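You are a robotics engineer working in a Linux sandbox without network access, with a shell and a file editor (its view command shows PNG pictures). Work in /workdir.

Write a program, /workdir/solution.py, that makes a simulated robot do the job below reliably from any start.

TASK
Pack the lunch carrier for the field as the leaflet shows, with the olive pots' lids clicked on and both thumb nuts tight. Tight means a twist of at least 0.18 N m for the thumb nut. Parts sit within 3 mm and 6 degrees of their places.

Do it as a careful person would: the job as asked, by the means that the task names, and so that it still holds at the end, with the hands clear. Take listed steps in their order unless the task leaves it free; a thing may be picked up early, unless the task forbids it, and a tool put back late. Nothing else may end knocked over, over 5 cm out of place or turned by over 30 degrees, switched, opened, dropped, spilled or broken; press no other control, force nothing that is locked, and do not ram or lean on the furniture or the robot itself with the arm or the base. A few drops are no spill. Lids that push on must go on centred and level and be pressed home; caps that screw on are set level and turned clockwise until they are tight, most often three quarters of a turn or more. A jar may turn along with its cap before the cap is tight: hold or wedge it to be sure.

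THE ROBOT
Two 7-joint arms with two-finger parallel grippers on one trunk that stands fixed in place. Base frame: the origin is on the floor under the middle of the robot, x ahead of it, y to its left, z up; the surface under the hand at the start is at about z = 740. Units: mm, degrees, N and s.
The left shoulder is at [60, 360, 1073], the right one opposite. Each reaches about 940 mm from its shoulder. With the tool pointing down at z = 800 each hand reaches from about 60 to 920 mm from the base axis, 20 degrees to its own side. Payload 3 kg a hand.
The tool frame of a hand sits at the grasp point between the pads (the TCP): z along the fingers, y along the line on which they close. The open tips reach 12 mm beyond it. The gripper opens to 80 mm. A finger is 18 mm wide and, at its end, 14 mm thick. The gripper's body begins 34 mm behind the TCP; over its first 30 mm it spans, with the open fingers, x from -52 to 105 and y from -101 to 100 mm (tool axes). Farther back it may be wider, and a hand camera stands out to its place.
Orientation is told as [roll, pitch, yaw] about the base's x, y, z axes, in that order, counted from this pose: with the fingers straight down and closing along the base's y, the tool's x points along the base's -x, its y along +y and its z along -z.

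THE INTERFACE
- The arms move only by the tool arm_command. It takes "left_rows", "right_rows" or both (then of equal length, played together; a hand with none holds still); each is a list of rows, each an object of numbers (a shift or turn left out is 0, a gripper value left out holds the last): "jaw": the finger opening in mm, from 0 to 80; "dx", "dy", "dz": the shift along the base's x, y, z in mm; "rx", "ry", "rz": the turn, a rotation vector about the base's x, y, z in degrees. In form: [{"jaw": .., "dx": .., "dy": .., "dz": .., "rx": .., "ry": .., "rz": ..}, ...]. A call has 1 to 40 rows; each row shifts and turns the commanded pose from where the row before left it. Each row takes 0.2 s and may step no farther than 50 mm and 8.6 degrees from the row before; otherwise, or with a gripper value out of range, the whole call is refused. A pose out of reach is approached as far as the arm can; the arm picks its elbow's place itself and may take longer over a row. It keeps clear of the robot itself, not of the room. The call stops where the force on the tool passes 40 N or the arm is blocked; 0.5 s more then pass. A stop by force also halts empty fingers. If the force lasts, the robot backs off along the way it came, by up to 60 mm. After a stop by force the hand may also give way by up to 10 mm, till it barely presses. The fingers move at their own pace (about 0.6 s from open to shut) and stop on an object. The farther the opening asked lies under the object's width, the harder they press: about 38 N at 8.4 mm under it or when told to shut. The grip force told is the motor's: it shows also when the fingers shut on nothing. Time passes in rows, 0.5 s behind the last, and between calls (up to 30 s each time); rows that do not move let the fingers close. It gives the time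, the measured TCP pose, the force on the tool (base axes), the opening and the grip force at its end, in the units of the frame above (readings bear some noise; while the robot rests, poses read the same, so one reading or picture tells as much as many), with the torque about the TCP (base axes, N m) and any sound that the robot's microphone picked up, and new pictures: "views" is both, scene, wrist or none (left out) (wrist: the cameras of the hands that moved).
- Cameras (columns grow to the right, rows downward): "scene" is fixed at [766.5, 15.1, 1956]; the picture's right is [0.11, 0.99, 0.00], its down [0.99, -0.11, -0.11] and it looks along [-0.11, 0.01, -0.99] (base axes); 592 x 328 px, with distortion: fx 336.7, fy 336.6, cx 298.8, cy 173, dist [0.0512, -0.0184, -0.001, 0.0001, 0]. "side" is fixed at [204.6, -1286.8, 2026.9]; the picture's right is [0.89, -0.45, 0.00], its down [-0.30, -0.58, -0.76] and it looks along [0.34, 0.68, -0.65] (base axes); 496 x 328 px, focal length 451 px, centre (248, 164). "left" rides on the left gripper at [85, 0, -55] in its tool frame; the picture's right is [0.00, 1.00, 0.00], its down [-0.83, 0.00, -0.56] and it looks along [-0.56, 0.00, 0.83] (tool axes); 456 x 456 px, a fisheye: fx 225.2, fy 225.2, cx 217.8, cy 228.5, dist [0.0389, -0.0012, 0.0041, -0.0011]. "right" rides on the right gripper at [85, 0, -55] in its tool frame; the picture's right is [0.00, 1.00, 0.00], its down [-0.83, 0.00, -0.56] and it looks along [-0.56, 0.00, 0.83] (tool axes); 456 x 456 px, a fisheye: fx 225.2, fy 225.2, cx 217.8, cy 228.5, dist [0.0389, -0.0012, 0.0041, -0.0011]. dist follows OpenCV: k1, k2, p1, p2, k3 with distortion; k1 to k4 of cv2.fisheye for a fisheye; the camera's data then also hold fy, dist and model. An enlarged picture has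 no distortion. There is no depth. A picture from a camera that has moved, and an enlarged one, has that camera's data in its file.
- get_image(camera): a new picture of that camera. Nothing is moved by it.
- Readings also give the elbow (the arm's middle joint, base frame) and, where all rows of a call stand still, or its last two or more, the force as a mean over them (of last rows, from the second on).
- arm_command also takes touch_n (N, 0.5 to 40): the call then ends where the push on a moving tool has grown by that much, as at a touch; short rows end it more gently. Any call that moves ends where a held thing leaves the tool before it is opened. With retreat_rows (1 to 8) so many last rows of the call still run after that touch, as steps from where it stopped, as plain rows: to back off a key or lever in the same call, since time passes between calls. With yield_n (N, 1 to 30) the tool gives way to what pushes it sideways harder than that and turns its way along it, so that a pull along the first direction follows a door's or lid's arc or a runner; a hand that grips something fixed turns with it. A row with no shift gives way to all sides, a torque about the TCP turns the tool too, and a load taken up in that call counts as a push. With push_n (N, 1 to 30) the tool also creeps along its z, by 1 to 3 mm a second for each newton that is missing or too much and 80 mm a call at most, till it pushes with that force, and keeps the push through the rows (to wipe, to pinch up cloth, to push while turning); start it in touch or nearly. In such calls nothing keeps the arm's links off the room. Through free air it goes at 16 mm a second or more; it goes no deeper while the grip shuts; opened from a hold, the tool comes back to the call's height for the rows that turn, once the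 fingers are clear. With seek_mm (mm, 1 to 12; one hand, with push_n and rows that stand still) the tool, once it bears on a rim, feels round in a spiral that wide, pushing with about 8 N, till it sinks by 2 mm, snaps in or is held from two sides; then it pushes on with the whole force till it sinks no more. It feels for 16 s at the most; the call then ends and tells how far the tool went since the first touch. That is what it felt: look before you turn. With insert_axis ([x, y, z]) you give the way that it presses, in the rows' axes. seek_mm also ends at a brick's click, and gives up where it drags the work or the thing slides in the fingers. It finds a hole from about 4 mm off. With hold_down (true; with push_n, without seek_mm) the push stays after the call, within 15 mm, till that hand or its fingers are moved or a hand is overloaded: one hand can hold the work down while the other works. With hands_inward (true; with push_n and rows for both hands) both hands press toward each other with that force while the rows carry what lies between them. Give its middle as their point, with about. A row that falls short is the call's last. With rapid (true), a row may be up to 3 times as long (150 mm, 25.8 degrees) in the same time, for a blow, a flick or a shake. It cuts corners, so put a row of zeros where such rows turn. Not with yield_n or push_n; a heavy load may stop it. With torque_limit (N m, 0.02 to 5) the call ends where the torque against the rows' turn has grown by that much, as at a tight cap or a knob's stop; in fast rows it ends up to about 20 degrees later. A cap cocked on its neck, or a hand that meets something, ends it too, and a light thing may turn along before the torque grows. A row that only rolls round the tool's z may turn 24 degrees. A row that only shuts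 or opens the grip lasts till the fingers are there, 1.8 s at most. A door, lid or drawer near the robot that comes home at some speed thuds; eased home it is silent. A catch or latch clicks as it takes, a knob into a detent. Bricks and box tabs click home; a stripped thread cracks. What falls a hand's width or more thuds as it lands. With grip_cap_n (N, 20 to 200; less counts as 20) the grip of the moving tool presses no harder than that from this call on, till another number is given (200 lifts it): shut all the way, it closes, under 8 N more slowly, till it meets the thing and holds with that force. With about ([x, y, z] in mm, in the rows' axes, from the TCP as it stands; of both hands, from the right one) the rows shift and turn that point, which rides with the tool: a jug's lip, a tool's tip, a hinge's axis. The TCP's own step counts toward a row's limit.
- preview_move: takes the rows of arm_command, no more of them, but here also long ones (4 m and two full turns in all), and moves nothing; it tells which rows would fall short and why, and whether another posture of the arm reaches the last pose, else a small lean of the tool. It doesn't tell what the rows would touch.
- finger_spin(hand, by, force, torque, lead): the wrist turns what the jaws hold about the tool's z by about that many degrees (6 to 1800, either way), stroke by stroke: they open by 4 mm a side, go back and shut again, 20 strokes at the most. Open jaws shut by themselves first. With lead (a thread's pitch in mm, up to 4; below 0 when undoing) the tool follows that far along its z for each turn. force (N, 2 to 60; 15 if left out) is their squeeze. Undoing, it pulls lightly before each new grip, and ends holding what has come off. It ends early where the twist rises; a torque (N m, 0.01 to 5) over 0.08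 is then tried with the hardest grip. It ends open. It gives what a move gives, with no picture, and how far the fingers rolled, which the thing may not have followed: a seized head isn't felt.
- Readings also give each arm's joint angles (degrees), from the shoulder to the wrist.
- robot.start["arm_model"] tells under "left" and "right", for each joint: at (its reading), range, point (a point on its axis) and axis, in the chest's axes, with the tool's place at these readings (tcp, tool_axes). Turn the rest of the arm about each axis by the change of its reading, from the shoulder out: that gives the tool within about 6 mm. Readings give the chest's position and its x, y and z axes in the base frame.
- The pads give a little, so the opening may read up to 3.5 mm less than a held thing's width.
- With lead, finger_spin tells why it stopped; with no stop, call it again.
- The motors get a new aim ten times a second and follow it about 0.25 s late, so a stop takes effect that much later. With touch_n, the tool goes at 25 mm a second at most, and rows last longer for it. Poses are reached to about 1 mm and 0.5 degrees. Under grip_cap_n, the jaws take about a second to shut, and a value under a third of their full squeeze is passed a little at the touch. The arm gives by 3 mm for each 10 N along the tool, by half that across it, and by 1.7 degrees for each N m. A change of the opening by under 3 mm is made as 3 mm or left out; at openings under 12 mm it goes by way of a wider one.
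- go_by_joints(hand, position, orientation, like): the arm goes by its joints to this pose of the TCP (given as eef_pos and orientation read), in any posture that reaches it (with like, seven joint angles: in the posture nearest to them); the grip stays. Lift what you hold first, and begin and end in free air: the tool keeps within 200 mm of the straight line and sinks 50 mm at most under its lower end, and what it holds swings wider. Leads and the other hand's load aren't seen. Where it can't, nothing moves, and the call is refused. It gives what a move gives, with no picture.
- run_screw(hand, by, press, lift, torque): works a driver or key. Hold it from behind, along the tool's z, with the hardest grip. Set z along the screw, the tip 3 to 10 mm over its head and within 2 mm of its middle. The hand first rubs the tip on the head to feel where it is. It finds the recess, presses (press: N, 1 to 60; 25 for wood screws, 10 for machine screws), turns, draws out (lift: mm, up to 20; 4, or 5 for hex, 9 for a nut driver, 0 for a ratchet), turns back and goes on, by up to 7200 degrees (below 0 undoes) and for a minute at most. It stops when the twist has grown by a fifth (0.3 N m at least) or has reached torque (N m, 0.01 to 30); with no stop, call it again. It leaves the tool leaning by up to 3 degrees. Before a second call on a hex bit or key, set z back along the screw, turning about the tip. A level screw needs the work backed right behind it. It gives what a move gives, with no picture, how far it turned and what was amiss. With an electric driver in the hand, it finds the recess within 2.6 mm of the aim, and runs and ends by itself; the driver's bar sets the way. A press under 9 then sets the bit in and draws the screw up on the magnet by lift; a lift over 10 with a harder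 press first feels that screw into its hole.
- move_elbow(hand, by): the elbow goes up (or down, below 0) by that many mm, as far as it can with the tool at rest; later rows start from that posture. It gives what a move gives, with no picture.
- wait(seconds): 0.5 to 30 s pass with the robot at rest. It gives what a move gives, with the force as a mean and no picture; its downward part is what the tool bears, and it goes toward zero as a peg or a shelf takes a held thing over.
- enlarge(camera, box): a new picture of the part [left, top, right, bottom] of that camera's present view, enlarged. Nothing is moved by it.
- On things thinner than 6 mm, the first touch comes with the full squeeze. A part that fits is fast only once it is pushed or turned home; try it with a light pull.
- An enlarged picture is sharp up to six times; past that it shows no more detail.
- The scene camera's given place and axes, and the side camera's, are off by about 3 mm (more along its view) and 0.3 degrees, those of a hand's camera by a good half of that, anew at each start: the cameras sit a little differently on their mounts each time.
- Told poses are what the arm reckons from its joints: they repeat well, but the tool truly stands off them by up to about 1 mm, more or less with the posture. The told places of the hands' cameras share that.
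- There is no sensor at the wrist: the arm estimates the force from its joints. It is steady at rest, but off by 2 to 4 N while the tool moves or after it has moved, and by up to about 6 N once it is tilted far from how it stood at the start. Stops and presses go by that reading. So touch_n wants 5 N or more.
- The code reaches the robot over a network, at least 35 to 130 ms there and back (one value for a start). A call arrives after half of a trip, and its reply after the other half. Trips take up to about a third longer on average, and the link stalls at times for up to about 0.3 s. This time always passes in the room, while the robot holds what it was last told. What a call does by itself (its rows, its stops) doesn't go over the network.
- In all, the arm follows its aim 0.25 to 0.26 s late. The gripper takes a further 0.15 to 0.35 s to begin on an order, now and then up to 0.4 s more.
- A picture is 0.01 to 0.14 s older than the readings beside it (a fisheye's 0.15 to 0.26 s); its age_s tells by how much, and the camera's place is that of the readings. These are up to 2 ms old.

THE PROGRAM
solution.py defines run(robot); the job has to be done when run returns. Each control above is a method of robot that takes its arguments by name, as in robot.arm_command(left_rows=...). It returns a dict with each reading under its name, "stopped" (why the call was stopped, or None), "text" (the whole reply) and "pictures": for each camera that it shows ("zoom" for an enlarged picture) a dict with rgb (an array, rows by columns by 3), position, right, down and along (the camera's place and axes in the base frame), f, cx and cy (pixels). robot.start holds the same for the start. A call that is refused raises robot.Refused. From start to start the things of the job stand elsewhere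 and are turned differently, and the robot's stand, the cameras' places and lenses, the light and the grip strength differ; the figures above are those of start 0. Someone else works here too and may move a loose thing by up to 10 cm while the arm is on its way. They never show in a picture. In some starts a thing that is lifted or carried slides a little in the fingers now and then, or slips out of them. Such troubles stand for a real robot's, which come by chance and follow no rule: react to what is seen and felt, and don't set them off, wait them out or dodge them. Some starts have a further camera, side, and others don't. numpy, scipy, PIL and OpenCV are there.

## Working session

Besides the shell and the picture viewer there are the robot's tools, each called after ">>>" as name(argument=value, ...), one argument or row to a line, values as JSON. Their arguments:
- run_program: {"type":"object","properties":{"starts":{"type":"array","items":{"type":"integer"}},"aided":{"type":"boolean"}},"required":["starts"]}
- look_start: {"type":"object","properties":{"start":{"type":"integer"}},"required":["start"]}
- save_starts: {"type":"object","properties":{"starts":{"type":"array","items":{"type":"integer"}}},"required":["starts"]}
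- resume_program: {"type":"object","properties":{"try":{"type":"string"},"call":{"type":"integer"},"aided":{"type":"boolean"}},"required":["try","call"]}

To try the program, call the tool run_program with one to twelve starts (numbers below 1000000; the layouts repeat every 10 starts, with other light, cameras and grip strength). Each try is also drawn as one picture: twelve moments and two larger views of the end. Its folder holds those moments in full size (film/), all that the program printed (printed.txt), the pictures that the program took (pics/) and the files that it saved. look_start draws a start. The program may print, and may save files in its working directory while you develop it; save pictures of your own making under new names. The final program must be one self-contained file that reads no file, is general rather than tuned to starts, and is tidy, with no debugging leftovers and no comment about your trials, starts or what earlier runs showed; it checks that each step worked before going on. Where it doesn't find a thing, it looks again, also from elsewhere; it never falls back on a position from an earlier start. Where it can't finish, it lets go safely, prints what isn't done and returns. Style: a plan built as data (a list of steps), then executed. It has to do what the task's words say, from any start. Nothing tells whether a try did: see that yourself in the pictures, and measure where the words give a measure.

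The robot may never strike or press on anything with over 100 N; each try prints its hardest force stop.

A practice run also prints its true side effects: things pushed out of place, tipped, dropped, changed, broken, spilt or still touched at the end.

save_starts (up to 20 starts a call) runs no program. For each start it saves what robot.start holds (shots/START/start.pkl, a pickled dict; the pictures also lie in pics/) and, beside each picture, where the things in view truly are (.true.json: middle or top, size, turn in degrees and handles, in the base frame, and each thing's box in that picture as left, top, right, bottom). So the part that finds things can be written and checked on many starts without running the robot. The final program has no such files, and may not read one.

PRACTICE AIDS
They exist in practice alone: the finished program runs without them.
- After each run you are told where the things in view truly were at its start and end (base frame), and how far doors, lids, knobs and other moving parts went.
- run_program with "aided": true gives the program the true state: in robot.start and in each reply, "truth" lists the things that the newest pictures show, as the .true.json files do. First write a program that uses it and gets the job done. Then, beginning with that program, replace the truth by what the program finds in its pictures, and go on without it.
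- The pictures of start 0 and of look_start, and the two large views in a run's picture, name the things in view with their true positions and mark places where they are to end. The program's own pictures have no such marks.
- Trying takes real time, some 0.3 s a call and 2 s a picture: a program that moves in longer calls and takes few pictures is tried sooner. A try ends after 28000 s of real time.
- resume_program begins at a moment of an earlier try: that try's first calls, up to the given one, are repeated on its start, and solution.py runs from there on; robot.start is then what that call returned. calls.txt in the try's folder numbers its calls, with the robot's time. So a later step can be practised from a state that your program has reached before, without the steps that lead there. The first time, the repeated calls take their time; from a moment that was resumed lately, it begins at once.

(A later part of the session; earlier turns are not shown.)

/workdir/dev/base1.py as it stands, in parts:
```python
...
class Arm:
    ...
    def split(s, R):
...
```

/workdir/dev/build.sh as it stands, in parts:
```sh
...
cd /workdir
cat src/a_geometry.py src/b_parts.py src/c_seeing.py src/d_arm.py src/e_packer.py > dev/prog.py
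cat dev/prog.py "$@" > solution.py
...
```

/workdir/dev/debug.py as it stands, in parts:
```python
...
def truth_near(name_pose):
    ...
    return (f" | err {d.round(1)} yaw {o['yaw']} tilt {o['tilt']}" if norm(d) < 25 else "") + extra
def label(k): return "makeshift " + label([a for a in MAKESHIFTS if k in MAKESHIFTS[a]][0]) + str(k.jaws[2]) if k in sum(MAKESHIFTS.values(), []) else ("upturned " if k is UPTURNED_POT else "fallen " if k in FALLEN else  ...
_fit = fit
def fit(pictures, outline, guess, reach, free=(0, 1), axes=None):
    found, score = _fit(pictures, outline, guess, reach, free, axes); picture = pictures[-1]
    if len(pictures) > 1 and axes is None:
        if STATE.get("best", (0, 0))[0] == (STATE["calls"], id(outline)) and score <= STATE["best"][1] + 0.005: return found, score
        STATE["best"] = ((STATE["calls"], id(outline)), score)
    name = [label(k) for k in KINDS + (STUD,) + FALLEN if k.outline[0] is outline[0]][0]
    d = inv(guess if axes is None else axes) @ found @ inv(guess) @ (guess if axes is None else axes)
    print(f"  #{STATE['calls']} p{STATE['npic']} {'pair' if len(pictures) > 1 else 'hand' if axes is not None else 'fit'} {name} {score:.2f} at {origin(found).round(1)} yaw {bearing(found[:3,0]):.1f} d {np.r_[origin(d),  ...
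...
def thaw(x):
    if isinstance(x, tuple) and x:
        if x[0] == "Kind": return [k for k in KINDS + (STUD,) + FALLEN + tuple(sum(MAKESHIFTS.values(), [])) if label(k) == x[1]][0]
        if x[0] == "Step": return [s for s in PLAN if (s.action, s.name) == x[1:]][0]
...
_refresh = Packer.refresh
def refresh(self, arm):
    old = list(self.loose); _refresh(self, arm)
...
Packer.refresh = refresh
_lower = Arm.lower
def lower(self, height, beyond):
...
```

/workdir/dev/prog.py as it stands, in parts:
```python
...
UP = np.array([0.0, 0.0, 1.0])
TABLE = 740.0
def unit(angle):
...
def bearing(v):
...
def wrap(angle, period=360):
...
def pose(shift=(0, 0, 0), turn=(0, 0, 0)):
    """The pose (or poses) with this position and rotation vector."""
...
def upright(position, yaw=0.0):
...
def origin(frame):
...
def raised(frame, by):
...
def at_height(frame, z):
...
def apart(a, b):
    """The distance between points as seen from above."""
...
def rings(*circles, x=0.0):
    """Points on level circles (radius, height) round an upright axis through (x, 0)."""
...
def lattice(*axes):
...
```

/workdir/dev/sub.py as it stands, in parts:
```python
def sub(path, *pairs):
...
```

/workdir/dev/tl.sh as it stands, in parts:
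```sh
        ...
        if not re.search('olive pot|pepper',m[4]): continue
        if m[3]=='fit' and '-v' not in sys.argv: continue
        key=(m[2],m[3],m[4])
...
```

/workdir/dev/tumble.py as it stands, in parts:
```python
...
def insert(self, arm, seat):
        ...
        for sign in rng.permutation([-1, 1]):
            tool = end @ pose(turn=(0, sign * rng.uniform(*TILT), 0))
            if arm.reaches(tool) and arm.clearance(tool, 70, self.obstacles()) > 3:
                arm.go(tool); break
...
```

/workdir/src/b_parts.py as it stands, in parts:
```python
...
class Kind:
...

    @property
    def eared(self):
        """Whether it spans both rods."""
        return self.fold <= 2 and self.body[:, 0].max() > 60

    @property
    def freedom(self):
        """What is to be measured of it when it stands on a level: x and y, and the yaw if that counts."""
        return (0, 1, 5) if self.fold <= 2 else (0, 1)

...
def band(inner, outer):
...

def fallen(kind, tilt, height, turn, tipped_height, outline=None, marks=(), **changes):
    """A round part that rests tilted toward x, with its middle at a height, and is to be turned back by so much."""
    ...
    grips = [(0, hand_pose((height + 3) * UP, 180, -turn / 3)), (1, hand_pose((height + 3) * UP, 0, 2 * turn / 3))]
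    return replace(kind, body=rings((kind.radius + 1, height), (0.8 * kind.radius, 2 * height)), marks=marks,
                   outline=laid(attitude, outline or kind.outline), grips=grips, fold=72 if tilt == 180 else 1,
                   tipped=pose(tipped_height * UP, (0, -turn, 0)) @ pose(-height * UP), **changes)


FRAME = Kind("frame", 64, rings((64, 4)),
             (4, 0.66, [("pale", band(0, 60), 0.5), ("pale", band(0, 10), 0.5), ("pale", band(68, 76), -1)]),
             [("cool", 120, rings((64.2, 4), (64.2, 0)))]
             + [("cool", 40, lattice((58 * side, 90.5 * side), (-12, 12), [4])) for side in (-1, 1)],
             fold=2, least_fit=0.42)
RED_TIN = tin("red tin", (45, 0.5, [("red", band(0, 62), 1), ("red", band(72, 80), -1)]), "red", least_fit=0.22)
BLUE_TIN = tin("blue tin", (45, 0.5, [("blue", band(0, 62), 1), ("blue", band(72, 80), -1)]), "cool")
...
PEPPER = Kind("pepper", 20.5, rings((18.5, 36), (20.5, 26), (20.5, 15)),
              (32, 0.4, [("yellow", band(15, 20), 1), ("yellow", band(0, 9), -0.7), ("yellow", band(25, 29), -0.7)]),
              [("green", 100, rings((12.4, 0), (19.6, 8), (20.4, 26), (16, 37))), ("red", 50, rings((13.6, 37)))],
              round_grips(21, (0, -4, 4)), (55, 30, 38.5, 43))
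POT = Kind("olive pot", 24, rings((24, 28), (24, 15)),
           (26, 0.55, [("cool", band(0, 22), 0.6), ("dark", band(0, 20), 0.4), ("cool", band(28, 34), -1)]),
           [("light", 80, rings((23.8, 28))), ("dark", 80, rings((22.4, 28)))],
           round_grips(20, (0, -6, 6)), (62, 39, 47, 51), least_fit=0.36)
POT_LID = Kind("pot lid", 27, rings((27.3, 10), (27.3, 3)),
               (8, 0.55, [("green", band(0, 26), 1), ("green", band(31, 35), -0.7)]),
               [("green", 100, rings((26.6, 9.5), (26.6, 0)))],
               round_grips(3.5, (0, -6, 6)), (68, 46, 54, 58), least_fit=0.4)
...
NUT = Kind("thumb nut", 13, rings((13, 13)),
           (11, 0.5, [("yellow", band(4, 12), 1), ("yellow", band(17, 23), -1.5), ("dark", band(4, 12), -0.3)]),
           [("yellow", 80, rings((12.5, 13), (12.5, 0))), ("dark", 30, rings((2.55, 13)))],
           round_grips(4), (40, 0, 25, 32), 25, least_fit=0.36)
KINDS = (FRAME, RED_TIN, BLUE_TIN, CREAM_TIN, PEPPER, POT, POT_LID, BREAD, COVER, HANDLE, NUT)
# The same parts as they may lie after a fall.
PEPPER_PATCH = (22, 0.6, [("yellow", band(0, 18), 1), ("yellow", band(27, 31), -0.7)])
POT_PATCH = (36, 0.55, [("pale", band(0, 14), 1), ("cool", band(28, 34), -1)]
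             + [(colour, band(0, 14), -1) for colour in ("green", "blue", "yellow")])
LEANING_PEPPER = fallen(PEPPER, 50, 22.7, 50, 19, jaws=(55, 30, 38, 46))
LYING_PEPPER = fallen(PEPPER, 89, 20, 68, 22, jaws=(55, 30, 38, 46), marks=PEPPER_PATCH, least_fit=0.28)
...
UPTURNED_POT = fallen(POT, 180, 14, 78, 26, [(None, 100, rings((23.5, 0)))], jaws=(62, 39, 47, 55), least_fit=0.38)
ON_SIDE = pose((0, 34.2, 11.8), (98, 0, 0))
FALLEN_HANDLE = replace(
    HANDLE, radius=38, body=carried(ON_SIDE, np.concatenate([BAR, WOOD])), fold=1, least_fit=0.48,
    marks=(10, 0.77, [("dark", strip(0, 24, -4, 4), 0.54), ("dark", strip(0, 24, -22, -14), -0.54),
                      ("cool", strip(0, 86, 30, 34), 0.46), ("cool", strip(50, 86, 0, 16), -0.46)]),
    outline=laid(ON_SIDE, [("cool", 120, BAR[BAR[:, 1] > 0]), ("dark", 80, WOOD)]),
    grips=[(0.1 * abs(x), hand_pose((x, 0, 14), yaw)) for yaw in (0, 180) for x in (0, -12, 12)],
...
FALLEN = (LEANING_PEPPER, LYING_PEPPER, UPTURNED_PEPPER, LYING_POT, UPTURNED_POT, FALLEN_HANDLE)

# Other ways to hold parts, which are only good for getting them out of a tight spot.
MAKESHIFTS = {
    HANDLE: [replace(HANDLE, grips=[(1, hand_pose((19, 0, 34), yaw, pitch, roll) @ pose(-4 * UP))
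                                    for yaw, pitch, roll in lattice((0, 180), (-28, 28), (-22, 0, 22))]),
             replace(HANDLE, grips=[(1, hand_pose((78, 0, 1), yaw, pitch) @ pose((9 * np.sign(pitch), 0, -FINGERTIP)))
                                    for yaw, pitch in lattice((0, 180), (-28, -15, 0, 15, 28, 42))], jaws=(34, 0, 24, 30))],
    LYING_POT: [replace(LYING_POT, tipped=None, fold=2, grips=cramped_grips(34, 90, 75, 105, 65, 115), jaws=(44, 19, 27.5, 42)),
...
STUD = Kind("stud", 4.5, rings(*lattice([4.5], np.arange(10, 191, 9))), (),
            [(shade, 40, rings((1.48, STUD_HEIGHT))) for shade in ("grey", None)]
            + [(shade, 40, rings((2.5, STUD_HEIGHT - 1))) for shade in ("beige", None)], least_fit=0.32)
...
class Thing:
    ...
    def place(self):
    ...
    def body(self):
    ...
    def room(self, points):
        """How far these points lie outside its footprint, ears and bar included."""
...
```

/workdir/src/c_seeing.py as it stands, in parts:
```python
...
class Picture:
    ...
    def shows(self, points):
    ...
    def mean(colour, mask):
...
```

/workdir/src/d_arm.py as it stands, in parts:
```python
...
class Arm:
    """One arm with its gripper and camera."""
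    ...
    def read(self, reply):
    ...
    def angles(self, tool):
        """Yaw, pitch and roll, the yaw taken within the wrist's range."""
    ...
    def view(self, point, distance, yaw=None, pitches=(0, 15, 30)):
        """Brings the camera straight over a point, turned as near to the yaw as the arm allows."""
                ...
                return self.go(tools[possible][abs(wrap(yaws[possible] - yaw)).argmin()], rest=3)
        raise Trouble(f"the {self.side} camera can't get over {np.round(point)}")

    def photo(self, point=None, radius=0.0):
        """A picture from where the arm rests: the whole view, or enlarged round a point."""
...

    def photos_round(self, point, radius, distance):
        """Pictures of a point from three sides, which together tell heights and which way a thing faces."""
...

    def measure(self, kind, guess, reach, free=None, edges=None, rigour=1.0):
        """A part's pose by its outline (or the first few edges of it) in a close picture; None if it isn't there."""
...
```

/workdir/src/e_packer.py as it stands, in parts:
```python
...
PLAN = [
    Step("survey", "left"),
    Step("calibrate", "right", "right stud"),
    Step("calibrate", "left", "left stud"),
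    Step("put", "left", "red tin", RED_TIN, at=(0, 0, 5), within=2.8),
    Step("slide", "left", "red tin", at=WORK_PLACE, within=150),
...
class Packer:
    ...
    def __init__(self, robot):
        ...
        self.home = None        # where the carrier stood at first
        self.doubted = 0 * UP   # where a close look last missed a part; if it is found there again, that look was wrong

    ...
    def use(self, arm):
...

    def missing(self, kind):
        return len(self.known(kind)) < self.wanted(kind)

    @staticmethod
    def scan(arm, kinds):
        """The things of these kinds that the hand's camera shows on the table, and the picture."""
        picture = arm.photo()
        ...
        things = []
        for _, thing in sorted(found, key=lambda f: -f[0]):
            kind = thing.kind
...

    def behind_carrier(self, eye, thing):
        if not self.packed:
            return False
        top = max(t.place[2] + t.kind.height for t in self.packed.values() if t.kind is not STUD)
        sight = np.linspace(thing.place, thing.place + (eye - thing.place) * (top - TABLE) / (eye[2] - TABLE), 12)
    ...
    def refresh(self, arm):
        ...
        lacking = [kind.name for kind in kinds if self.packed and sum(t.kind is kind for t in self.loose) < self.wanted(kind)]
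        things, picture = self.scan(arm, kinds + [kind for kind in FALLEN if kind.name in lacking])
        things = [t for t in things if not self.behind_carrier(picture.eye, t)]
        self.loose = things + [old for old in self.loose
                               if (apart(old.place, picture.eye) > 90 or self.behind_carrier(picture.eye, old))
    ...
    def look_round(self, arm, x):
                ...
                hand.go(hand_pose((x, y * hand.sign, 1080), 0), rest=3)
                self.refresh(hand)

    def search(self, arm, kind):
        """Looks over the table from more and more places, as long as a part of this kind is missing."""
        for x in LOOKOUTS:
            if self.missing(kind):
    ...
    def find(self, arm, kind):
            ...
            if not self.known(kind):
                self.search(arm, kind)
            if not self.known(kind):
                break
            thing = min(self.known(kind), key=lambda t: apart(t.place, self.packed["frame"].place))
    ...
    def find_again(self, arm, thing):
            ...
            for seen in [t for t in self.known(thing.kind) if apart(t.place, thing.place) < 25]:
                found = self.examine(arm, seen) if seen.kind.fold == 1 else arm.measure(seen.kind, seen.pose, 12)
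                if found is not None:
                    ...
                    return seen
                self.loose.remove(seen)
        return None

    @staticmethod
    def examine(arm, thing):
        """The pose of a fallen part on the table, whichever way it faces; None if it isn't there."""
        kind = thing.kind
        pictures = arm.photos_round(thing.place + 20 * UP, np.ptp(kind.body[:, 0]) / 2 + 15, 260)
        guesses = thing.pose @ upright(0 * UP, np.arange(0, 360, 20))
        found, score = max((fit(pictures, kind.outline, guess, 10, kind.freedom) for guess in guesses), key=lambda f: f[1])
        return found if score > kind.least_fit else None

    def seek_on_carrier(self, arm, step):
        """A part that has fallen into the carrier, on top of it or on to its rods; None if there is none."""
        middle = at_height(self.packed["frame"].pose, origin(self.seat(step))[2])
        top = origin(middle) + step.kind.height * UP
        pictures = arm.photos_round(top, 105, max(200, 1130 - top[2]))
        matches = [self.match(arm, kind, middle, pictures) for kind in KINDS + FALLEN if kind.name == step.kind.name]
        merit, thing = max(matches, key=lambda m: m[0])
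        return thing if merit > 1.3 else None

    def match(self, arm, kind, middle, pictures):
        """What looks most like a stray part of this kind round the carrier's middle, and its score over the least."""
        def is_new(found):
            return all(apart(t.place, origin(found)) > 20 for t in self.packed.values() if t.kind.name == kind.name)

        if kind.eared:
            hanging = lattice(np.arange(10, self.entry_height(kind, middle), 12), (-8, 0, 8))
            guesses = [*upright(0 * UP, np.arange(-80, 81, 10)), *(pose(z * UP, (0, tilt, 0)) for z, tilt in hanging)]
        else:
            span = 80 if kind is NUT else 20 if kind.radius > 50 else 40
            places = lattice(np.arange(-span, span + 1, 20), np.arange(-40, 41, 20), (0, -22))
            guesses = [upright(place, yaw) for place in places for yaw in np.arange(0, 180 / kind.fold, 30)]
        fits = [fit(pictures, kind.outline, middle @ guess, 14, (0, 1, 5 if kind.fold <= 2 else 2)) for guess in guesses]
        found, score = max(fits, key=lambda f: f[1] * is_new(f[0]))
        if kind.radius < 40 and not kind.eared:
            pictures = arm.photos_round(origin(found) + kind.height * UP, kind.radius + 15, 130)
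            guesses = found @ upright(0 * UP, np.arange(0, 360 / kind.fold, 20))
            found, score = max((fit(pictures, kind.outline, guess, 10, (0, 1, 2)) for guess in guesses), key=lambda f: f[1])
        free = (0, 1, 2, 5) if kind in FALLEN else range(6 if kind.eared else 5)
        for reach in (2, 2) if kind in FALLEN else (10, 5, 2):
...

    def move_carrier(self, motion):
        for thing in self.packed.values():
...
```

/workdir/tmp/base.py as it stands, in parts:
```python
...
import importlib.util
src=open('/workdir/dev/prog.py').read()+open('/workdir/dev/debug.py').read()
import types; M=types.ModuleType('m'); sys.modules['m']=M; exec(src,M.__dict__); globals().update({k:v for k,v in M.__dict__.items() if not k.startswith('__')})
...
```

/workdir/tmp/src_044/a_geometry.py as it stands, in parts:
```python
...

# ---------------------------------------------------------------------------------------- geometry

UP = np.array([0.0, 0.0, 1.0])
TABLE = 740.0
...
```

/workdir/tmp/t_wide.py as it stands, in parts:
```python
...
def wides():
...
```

```bash
cd /workdir/dev; python3 - <<'E'
from sub import sub
sub('b_parts.py',
 (('LEANING_PEPPER = ','ON_SIDE = '),'''LEANING_PEPPER = fallen(PEPPER, 50, 22.7, 50, 19, least_fit=0.2)
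LYING_PEPPER = fallen(PEPPER, 89, 20, 68, 22, marks=PEPPER_PATCH, least_fit=0.2)
UPTURNED_PEPPER = fallen(PEPPER, 180, 19, 68, 22, PEPPER.outline[:1], least_fit=0.2)
LYING_POT = fallen(POT, 90, 24, 50, 26, [(None, 100, rings((24, 0), (24, 28))), ("black", 50, rings((22.4, 28)))],
                   marks=POT_PATCH, least_fit=0.25)
UPTURNED_POT = fallen(POT, 180, 14, 78, 26, [(None, 100, rings((23.5, 0)))], least_fit=0.33)
'''),
 ('''fold=72 if tilt == 180 else 1,
''','''fold=72 if tilt == 180 else 1,
                   jaws=(*kind.jaws[:3], kind.jaws[3] + 4),
'''),
 ('''    @property
    def opening(self):
        """Of the jaws that come for it: wide on the table, narrow in the carrier."""
        return self.kind.jaws[0 if self.place[2] < TABLE + 2 else 3]
''','''    @property
    def on_table(self):
        return self.place[2] < TABLE + 2

    @property
    def opening(self):
        """Of the jaws that come for it: wide on the table, narrow in the carrier."""
        return self.kind.jaws[0 if self.on_table else 3]
'''))
sub('d_arm.py',
 (('    def photos_round','    def measure('),'''    def photos_round(self, point, radius):
        """Pictures of a point from four sides, which together tell heights and which way a thing faces."""
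        distance = max(130, 2.2 * radius, self.floor + 70 - point[2])
        pictures = []
        for yaw in np.array([-135, -45, 45, 135]) * self.sign:
            self.view(point - 0.36 * distance * unit(yaw), distance, yaw)
            pictures.append(self.photo(point, radius))
        return pictures

'''))
sub('e_packer.py',
 ('''        self.doubted = 0''','''        self.dismissed = []     # places of patches that turned out to be no fallen part
        self.doubted = 0'''),
 (('        for _, thing in sorted(found, key=lambda f: -f[0]):','    def behind_carrier'),'''        for _, thing in sorted(found, key=lambda f: (f[1].kind in PATCHES, -f[0])):
            kind = thing.kind
            if picture.shows(thing.body()).mean() > 0.9 and all(t.room(thing.place) > 0.5 * kind.radius for t in things):
                fitted, score = fit([picture], kind.outline, thing.pose, 12, kind.freedom)
                if kind in PATCHES or score > kind.least_fit:
                    things.append(thing if kind in PATCHES else Thing(kind, fitted))
        return things, picture

'''),
 ('''[kind for kind in FALLEN if kind.name in lacking])
        things = [t for t in things if not self.behind_carrier(picture.eye, t)]
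''','''[kind for kind in FALLEN if kind.marks and kind.name in lacking])
        things = [t for t in things if not self.behind_carrier(picture.eye, t) and not self.explained(t)]
'''),
 ('''    def refresh(self, arm):''','''    def explained(self, thing):
        """Whether it is only a patch of colour on something else."""
        return thing.kind in PATCHES and any(t.room(thing.place) < 8 for t in self.dismissed + self.loose
                                             if t.kind.name != thing.kind.name or t in self.dismissed)

    def refresh(self, arm):'''),
 ('# places of patches that turned','# patches of colour that turned'),
 (('''                found = self.examine(arm, seen) if''','    def move_carrier'),'''                self.loose.remove(seen)
                found = self.examine(arm, seen) if self.may_have_tumbled(seen) else self.measure_loose(arm, seen)
                if found:
                    self.loose.append(found)
                    return found
                if seen.kind in PATCHES:
                    self.dismissed.append(seen)
        return None

    def may_have_tumbled(self, thing):
        return (any(kind.name == thing.kind.name for kind in PATCHES)
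                and all(apart(t.place, thing.place) > 8 for t in self.first_seen if t.kind is thing.kind))

    @staticmethod
    def measure_loose(arm, thing):
        found = arm.measure(thing.kind, thing.pose, 12)
        return None if found is None else Thing(thing.kind, found)

    def examine(self, arm, thing):
        """A small stray part as it shows from all sides; None if it isn't there."""
        pictures = arm.photos_round(thing.place + thing.kind.height / 2 * UP, thing.kind.radius + 20)
        thing, score = self.match(pictures, thing.kind, [upright(thing.place, bearing(thing.pose[:3, 0]))])
        return thing if score > thing.kind.least_fit * (1 if thing.on_table else 1.3) else None

    def seek_on_carrier(self, arm, step):
        """A part that has fallen into the carrier, on top of it or on to its rods; None if there is none."""
        kind, middle = step.kind, at_height(self.packed["frame"].pose, origin(self.seat(step))[2])
        if kind.eared:
            hanging = lattice(np.arange(10, self.entry_height(kind, middle), 12), (-8, 0, 8))
            guesses = [*upright(0 * UP, np.arange(-80, 81, 10)), *(pose(z * UP, (0, tilt, 0)) for z, tilt in hanging)]
        else:
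            span = 80 if kind is NUT else 20 if kind.radius > 50 else 40
            guesses = pose(lattice(np.arange(-span, span + 1, 20), np.arange(-40, 41, 20), (0, -22) if kind in (NUT, POT_LID) else [0]))
        thing, score = self.match(arm.photos_round(origin(middle) + kind.height * UP, 105), kind, middle @ guesses)
        if kind.radius < 40 and not kind.eared:
            return self.examine(arm, thing)
        return thing if score > 1.3 * thing.kind.least_fit else None

    def match(self, pictures, kind, guesses):
        """What looks most like an unpacked part of this kind near one of these poses, upright or fallen, and its score."""
        def rating(found, score):
            return score * all(apart(t.place, origin(found)) > 20 for t in self.packed.values() if t.kind is kind)

        level = Thing(kind, guesses[0]).on_table
        matches = []
        for form in [kind] + [form for form in FALLEN if form.name == kind.name and not form.eared]:
            turns = upright(0 * UP, np.arange(0, 360, 30 if form.fold == 1 else 360))
            free = form.freedom if level or form.fold <= 2 else (0, 1, 2)
            fits = [fit(pictures, form.outline, guess @ turn, 14, free) for guess in guesses for turn in turns]
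            found, score = max(fits, key=lambda f: rating(*f))
            free = form.freedom if level else (0, 1, 2, 5) if form.fold == 1 else range(6 if form.eared else 5)
            for reach in (10, 5, 2):
                closer = fit(pictures, form.outline, found, reach, free, found @ pose(0.8 * form.height * UP))
                found, score = max(closer, (found, score), key=lambda f: rating(*f))
            matches.append((Thing(form, found), rating(found, score)))
        return max(matches, key=lambda m: m[1])

'''))
sub('b_parts.py',('''
# Other ways to hold''','''PATCHES = (LYING_PEPPER, LYING_POT)     # stand for all tumbled peppers and pots until they are looked at closely

# Other ways to hold'''))
sub('/workdir/dev/debug.py',
 (('def label(k)','_fit = fit'),'''def label(k):
    for a in MAKESHIFTS:
        if k in MAKESHIFTS[a]: return f"makeshift{MAKESHIFTS[a].index(k)} " + label(a)
    return ("upturned " if k in (UPTURNED_POT, UPTURNED_PEPPER) else "leaning " if k is LEANING_PEPPER else "fallen " if k in FALLEN else "") + k.name
'''),
 ('if k.outline[0] is outline[0]][0]','if k.outline[0] is outline[0]][0]\n    if len(pictures) == 1 and name in ("fallen pepper", "fallen olive pot") and reach == 12: return found, score'),
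 ('_lower = Arm.lower','''_match = Packer.match
def match(self, pictures, kind, guesses):
    t0 = time.process_time(); t, s = _match(self, pictures, kind, guesses)
    print(f"  #{STATE['calls']} MATCH p{STATE['npic']} {label(t.kind)} {s:.2f} {t.place.round(1)} yaw {bearing(t.pose[:3,0]):.0f} tilt {np.degrees(np.arccos(min(1, t.pose[2,2]))):.0f} cpu {time.process_time() - t0:.0f}" + truth_near(t.pose)); return t, s
Packer.match = match
_lower = Arm.lower'''))
E
cd /workdir; dev/build.sh >/dev/null; cat > tmp/t_wide2.py <<'E'
exec(open('/workdir/tmp/t_wide.py').read().split("if __name__")[0])
import collections
class A: pass
hit=collections.Counter(); false=collections.defaultdict(list)
for run,e,tr in wides():
    P=P_(run,e); a=A(); a.photo=lambda:P; a.place=P.eye+P.camera[:3,2]
    kinds=[k for k in KINDS if run[:3]=='048' or k not in (FRAME,RED_TIN,BLUE_TIN,PEPPER)]
    things,_=Packer.scan(a,kinds+list(PATCHES))
    fr=[o for o in tr if o['name']=='carrier frame']; frame=Thing(FRAME,upright(np.r_[fr[0]['centre'][:2] if fr else (780,10),740],90))
    for o in tr:
        if o['name'] in ('olive pot','stuffed pepper') and o['tilt']>10 and o['centre'][2]<765 and not (o['tilt']==180 and o['centre'][2]>757) and apart(o['centre'],P.eye)<150:
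            m=[t for t in things if apart(t.place,o['centre'])<14]
            hit[o['name'][-3:],o['tilt'],m[0].kind.name+('*' if m[0].kind in PATCHES else '') if m else None]+=1
    for t in things:
        if t.kind in PATCHES:
            o=min(tr,key=lambda o:apart(o['centre'],t.place))
            sight=np.linspace(t.place,t.place+(P.eye-t.place)*109/(P.eye[2]-740),12)
            if frame.room(sight).min()<5: continue
            if not(t.kind.name in o['name'] and apart(o['centre'],t.place)<20): false[run[-2:],t.kind.name,o['name'][-9:]].append((*t.place[:2].round().astype(int).tolist(),int(apart(o['centre'],t.place))))
print(sorted(hit.items(),key=str))
for k,v in false.items(): print(k,len(v),v[:3])
E
time python3 tmp/t_wide2.py
```

```text
[(('per', 50, 'pepper'), 4), (('per', 50, 'pepper*'), 9), (('per', 89, 'pepper*'), 49), (('per', 89, 'pot lid'), 1), (('per', 89, None), 1), (('pot', 180, 'olive pot*'), 3), (('pot', 90, 'olive pot*'), 14)]
('40', 'olive pot', 'lunch tin') 2 [(928, -92, 142), (895, 318, 74)]
('40', 'olive pot', 'ier frame') 2 [(793, 120, 101), (793, 110, 91)]
('41', 'olive pot', 'rrier lid') 1 [(988, -439, 140)]
('41', 'olive pot', 'ier frame') 1 [(964, -56, 187)]
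('41', 'olive pot', 'er handle') 1 [(779, 121, 81)]
('41', 'olive pot', 'lunch tin') 1 [(734, 427, 74)]
('41', 'olive pot', 'thumb nut') 1 [(680, -343, 72)]
('42', 'olive pot', 'rrier lid') 1 [(931, -335, 112)]
('42', 'olive pot', 'er handle') 3 [(700, 77, 88), (796, 118, 98), (692, 71, 95)]
('42', 'olive pot', 'ier frame') 1 [(975, 66, 171)]
('42', 'olive pot', 'ed pepper') 1 [(728, 230, 63)]
('42', 'olive pot', 'lunch tin') 1 [(728, 428, 75)]
('42', 'pepper', 'e pot lid') 1 [(679, -276, 12)]
('43', 'olive pot', 'olive pot') 3 [(921, -265, 119), (921, -247, 113), (933, -251, 125)]
('43', 'olive pot', 'lunch tin') 2 [(973, 131, 181), (980, 136, 184)]
('43', 'olive pot', 'er handle') 1 [(700, 196, 63)]
('44', 'olive pot', 'rrier lid') 1 [(917, -436, 117)]
('44', 'olive pot', 'er handle') 4 [(679, 81, 95), (681, 121, 55), (673, 91, 85)]
('44', 'olive pot', 'ed pepper') 2 [(697, 252, 71), (803, 306, 60)]
('45', 'olive pot', 'lunch tin') 1 [(943, -80, 141)]
('45', 'olive pot', 'ed pepper') 2 [(795, 121, 88), (696, 220, 58)]
('46', 'olive pot', 'ier frame') 2 [(929, 88, 137), (934, 108, 151)]
('47', 'olive pot', 'rrier lid') 1 [(950, -430, 136)]
('47', 'olive pot', 'ier frame') 3 [(966, -47, 169), (790, 112, 93), (968, -49, 172)]
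('47', 'olive pot', 'er handle') 2 [(690, 60, 91), (690, 106, 46)]
('47', 'olive pot', 'ed pepper') 2 [(703, 231, 60), (691, 211, 60)]
('47', 'olive pot', 'lunch tin') 1 [(827, 297, 78)]
('47', 'pepper', 'e pot lid') 1 [(708, -329, 49)]
('48', 'olive pot', 'rrier lid') 2 [(925, -383, 113), (930, -359, 123)]
('48', 'olive pot', 'er handle') 1 [(793, 117, 85)]
('48', 'pepper', 'thumb nut') 1 [(700, -407, 103)]
('48', 'olive pot', 'lunch tin') 1 [(924, -273, 143)]
('49', 'olive pot', 'rrier lid') 1 [(942, -435, 106)]
('49', 'olive pot', 'er handle') 2 [(702, 83, 80), (696, 75, 87)]
('49', 'olive pot', 'ed pepper') 1 [(684, 235, 56)]
('49', 'olive pot', 'lunch tin') 1 [(834, 297, 77)]
('85', 'olive pot', 'thumb nut') 10 [(648, -400, 17), (632, -346, 13), (627, -347, 9)]
('85', 'olive pot', 'rrier lid') 2 [(979, -461, 189), (979, -461, 190)]
('85', 'olive pot', 'lunch tin') 3 [(941, -79, 195), (941, -79, 195), (943, -80, 197)]
('85', 'olive pot', 'olive pot') 1 [(744, 84, 54)]
('24', 'olive pot', 'olive pot') 10 [(671, 85, 212), (663, 88, 217), (667, 130, 255)]
real	4m49.331s
user	5m19.003s
sys	0m4.865s
```

```bash
cd /workdir/dev; python3 - <<'E'
from sub import sub
sub('e_packer.py',
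 ('''                fitted, score = fit([picture], kind.outline, thing.pose, 12, kind.freedom)
                if kind in PATCHES or score > kind.least_fit:
                    things.append(thing if kind in PATCHES else Thing(kind, fitted))
''','''                thing.pose, score = (thing.pose, 1) if kind in PATCHES else fit([picture], kind.outline, thing.pose, 12, kind.freedom)
                if score > kind.least_fit:
                    things.append(thing)
'''),
 ('''        self.dismissed = []     # patches of colour that turned out to be no fallen part''','''        self.dismissed = []     # where patches of colour turned out to be no fallen part'''),
 (('''        return thing.kind in PATCHES and any(t.room''','    def refresh'),'''        return thing.kind in PATCHES and (thing.place[0] > FAR_LOOKOUT
                                          or any(apart(place, thing.place) < 8 for place in self.dismissed)
                                          or any(t.room(thing.place) < 8 for t in self.loose if t.kind.name != thing.kind.name))

'''),
 ('''                if seen.kind in PATCHES:
                    self.dismissed.append(seen)
        return None
''','''        self.dismissed.append(thing.place)
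        return None
'''))
sub('d_arm.py',('''            self.view(point - 0.36 * distance * unit(yaw), distance, yaw)
            pictures.append(self.photo(point, radius))
''','''            self.view(point - 0.36 * distance * unit(yaw), distance, yaw)
            pictures.append(self.photo(point, radius))
'''))
sub('/workdir/dev/tumble.py',('''            tool = end @ pose(turn=(0, sign * rng.uniform(*TILT), 0))
''','''            tool = raised(end, 15) @ pose(turn=(0, sign * rng.uniform(*TILT), 0))
'''))
s=open('/workdir/dev/tl.sh').read().replace("if m[3]=='fit' and '-v' not in sys.argv","if '-v' not in sys.argv"); open('/workdir/dev/tl.sh','w').write(s)
E
cd /workdir; python3 dev/resume.py 043_start85 'put right pot' "put left pot's lid" tmp/x85.py; python3 - <<'E'
exec(open('/workdir/tmp/base.py').read())
for side in ('left','right'):
  a=Arm(R,side); a.rise=lambda:None; got=[]; a.go=lambda t,**k:got.append(t); a.photo=lambda *x:None
  for x in (560,700,800,880):
    row=[]
    for y in (-60,0,120,300,450,550):
        got.clear()
        try: a.photos_round(np.array([x,y*a.sign,760.]),44); row.append(str([int(wrap(a.angles(t)[0])*a.sign) for t in got]))
        except Trouble: row.append('FAIL')
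    if side=='left': print(x,*row)
E
```

```text
1572 solution.py
try runs/043_start85 call 396
560 [-135, -45, 44, 135] [-135, -45, 45, 135] [-135, -45, 45, 140] [-135, -45, 45, 155] [-135, -45, 44, 115] [-135, -45, 45, 125]
700 [-135, -45, 45, 135] [-135, -45, 45, 140] [-135, -45, 44, 145] [-135, -45, 45, 160] [-135, -45, 45, 110] [-135, -45, 45, 119]
800 FAIL [-165, -80, 70, 145] [-135, -45, 45, 150] [-135, -45, 45, 160] [-135, -45, 44, 110] [-135, -45, 45, -180]
880 FAIL FAIL FAIL [-145, -69, 70, 160] [-145, -69, 70, 170] [-140, -80, 85, 175]
```

>>> resume_program(
  try="runs/043_start85",
  call=412,
  aided=true,
)

```text
start 85: the program ran to its end; ended at 1437 s after 274 calls; force stops 0; side effects: none; picture: runs/049_start85/film.png
truly, at the start (base frame, mm): carrier frame middle [810.0, 20.0, 835.0], turned -90.0 degrees; red lunch tin middle [846.0, 258.0, 767.0], turned -85.0 degrees; stuffed pepper middle [630.0, 368.0, 759.0], turned -96.0 degrees; stuffed pepper middle [600.0, 299.0, 759.0], turned -102.0 degrees; stuffed pepper middle [692.0, 299.0, 759.0], turned -72.0 degrees; stuffed pepper middle [630.0, 137.0, 759.0], turned -48.0 degrees; blue lunch tin middle [848.0, -185.0, 767.0], turned -88.0 degrees; olive pot middle [631.0, -198.0, 754.0], turned -91.0 degrees; olive pot middle [732.0, -204.0, 754.0], turned -107.0 degrees; cream lunch tin middle [789.0, 454.0, 767.0], turned 10.0 degrees; sesame bread ring middle [660.0, -50.0, 752.0], turned -105.0 degrees; carrier lid middle [802.0, -393.0, 751.0], turned -89.0 degrees; carrier handle middle [700.0, 131.0, 761.0], turned -81.0 degrees; olive pot lid middle [599.0, -290.0, 745.0], turned -99.0 degrees; olive pot lid middle [688.0, -298.0, 745.0], turned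 -89.0 degrees; thumb nut middle [635.0, -412.0, 746.0], turned -109.0 degrees
truly, at the end (base frame, mm): carrier frame middle [763.0, 3.0, 835.0], turned -86.0 degrees; red lunch tin middle [762.0, 2.0, 772.0], turned -86.0 degrees; blue lunch tin middle [763.0, 2.0, 822.0], turned -86.0 degrees; olive pot middle [766.0, -30.0, 816.0], turned -62.0 degrees; olive pot middle [762.0, 33.0, 816.0], turned -87.0 degrees; cream lunch tin middle [789.0, 454.0, 767.0], turned 10.0 degrees; sesame bread ring middle [633.0, -86.0, 752.0], turned -104.0 degrees; carrier lid middle [802.0, -393.0, 751.0], turned -89.0 degrees; carrier handle middle [740.0, 202.0, 761.0], turned 0.0 degrees; olive pot lid middle [599.0, -290.0, 745.0], turned -99.0 degrees; olive pot lid middle [688.0, -298.0, 745.0], turned -89.0 degrees; thumb nut middle [635.0, -412.0, 746.0], turned -109.0 degrees; thumb nut middle [620.0, -353.0, 746.0], turned -85.0 degrees; lunch carrier leaflet middle [1074.0, -261.0, 873.0], turned -84.0 degrees
put right pot: no olive pot is to be found
put right pot: no olive pot is to be found
Traceback (most recent call last):
SystemError: stopped as asked
calls 686 real 686 clock None
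```

```bash
cd /workdir; dev/tl.sh 049_start85 | grep -v "^  File\|^    "
```

```text
== put right pot (call 415)
  #418 new [('fallen olive pot', 747, 106)] gone []
  #423 new [] gone [('thumb nut', 618, -352)]
  #425 new [('thumb nut', 620, -354)] gone []
  #430 new [] gone [('fallen olive pot', 747, 106)]
  #439 new [] gone [('thumb nut', 620, -354)]
  #441 new [('thumb nut', 620, -354)] gone []
put right pot: no olive pot is to be found
  #479 new [] gone [('thumb nut', 620, -352)]
  #481 new [('thumb nut', 620, -354)] gone []
  #501 new [('fallen olive pot', 739, -84)] gone []
  #505 new [] gone [('fallen olive pot', 739, -84)]
put right pot: no olive pot is to be found
  #595 MATCH p76 fallen olive pot 0.40 [770.6 -30.9 800.8] yaw 2 tilt 0 cpu 90 | err [-0.4  0.1 -0.2] yaw -88.0 tilt 90
  #603 MATCH p80 fallen olive pot 0.46 [770.1 -31.  801. ] yaw 2 tilt 0 cpu 9 | err [-0.9 -0.   0. ] yaw -88.0 tilt 90
  grip makeshift0 fallen olive pot [([-63.0, -15.0, 0.0], 5.9)]
  grip makeshift0 fallen olive pot [([115.0, -15.0, 0.0], 40.4)]
  #623 new [('fallen olive pot', 774, -266)] gone [('makeshift0 fallen olive pot', 776, -265)]
  #631 MATCH p86 fallen olive pot 0.38 [ 776.1 -266.9  740. ] yaw -155 tilt 0 cpu 10 | err [-0.9  0.1  0. ] yaw 115.0 tilt 90
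  grip fallen olive pot [([25.0, -17.0, 0.0], 17.7)]
  grip fallen olive pot [([180.0, 33.0, 0.0], 24.2)]
  #653 new [('olive pot', 758, -265)] gone [('fallen olive pot', 776, -265)]
  #661 MATCH p92 olive pot 0.75 [ 758.3 -265.7  740. ] yaw 0 tilt 0 cpu 6 | err [-0.7  0.3  0. ] yaw -82.0 tilt 0
  grip olive pot [([-76.0, -10.0, 0.0], 1.5), ([-95.0, -10.0, 0.0], 17.5)]
Traceback (most recent call last):
SystemError: stopped as asked
```

```bash
cd /workdir/dev; python3 - <<'E'
from sub import sub
sub('b_parts.py',
 (('PEPPER_PATCH = (22','LEANING_PEPPER'),''),
 (' marks=PEPPER_PATCH,',''),
 ('''                   marks=POT_PATCH, least_fit=0.25)''','''                   least_fit=0.25)'''),
 ('outline=None, marks=(), **changes','outline=None, **changes'),
 (' marks=marks,\n','\n'),
 (('PATCHES = (LYING','# Other ways'),'''
# From afar, a tumbled pepper or pot is only a patch of colour.
PATCHES = (replace(PEPPER, marks=(22, 0.6, [("yellow", band(0, 18), 1), ("yellow", band(27, 31), -0.7)])),
           replace(POT, marks=(36, 0.55, [("pale", band(0, 14), 1), ("cool", band(28, 34), -1),
                                          *((colour, band(0, 14), -1) for colour in ("green", "blue", "yellow"))])))

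'''))
sub('d_arm.py',('''            self.view(point - 0.36 * distance * unit(yaw), distance, yaw)
            pictures.append(self.photo(point, radius))
''','''            with suppress(OutOfReach):
                self.view(point - 0.36 * distance * unit(yaw), distance, yaw)
                pictures.append(self.photo(point, radius))
'''),('''raise Trouble(f"the {self.side} camera can't''','''raise OutOfReach(f"the {self.side} camera can't'''))
sub('a_geometry.py',('''

# ---------------------------------------------------------------------------------------- geometry''','''

class OutOfReach(Trouble):
    """The arm was not moved, as it could not have got there."""


# ---------------------------------------------------------------------------------------- geometry'''))
sub('e_packer.py',
 ('[kind for kind in FALLEN if kind.marks and kind.name in lacking]','[kind for kind in (*PATCHES, FALLEN_HANDLE) if kind.name in lacking]'),
 ('if t.kind is not STUD)','if t.kind is not STUD or thing.kind in PATCHES)'),
 ('''    def missing(self, kind):
''','''    def missing(self, kind):
        """Whether a part of this kind is unaccounted for, after a close look at the patches that might be it."""
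        for patch in [t for t in self.known(kind) if t.kind in PATCHES]:
            self.find_again(self.use(self.nearer_arm(patch)), patch)
        self.loose = [t for t in self.loose if t.kind not in PATCHES]
'''),
 ('''        self.search(arm, kind)
        stray = self.missing(kind) and self.seek_on_carrier(arm, step)
''','''        stray = not self.search(arm, kind) and self.seek_on_carrier(arm, step)
'''),
 ('''as long as a part of this kind is missing."""''','''until no part of this kind is missing; tells if none is."""'''),
 ('''                self.refresh(hand)
        self.use(arm)
''','''                self.refresh(hand)
        complete = not self.missing(kind)
        self.use(arm)
        return complete
'''))
sub('/workdir/dev/debug.py',
 ('    return ("upturned "','    return ("patch " if k in PATCHES else "upturned "'),
 ('FALLEN + tuple(sum','FALLEN + PATCHES + tuple(sum'))
E
cd /workdir; cat > tmp/tum_cfg.py <<'E'

SALT = 0
CHANCE = {'pepper': 0.6, 'olive pot': 1}
TILT = (45, 65)
PLAN[:] = PLAN[:12]
E
dev/build.sh dev/debug.py dev/tumble.py tmp/tum_cfg.py; cp -r src tmp/src_050
```

```text
1615 solution.py
```

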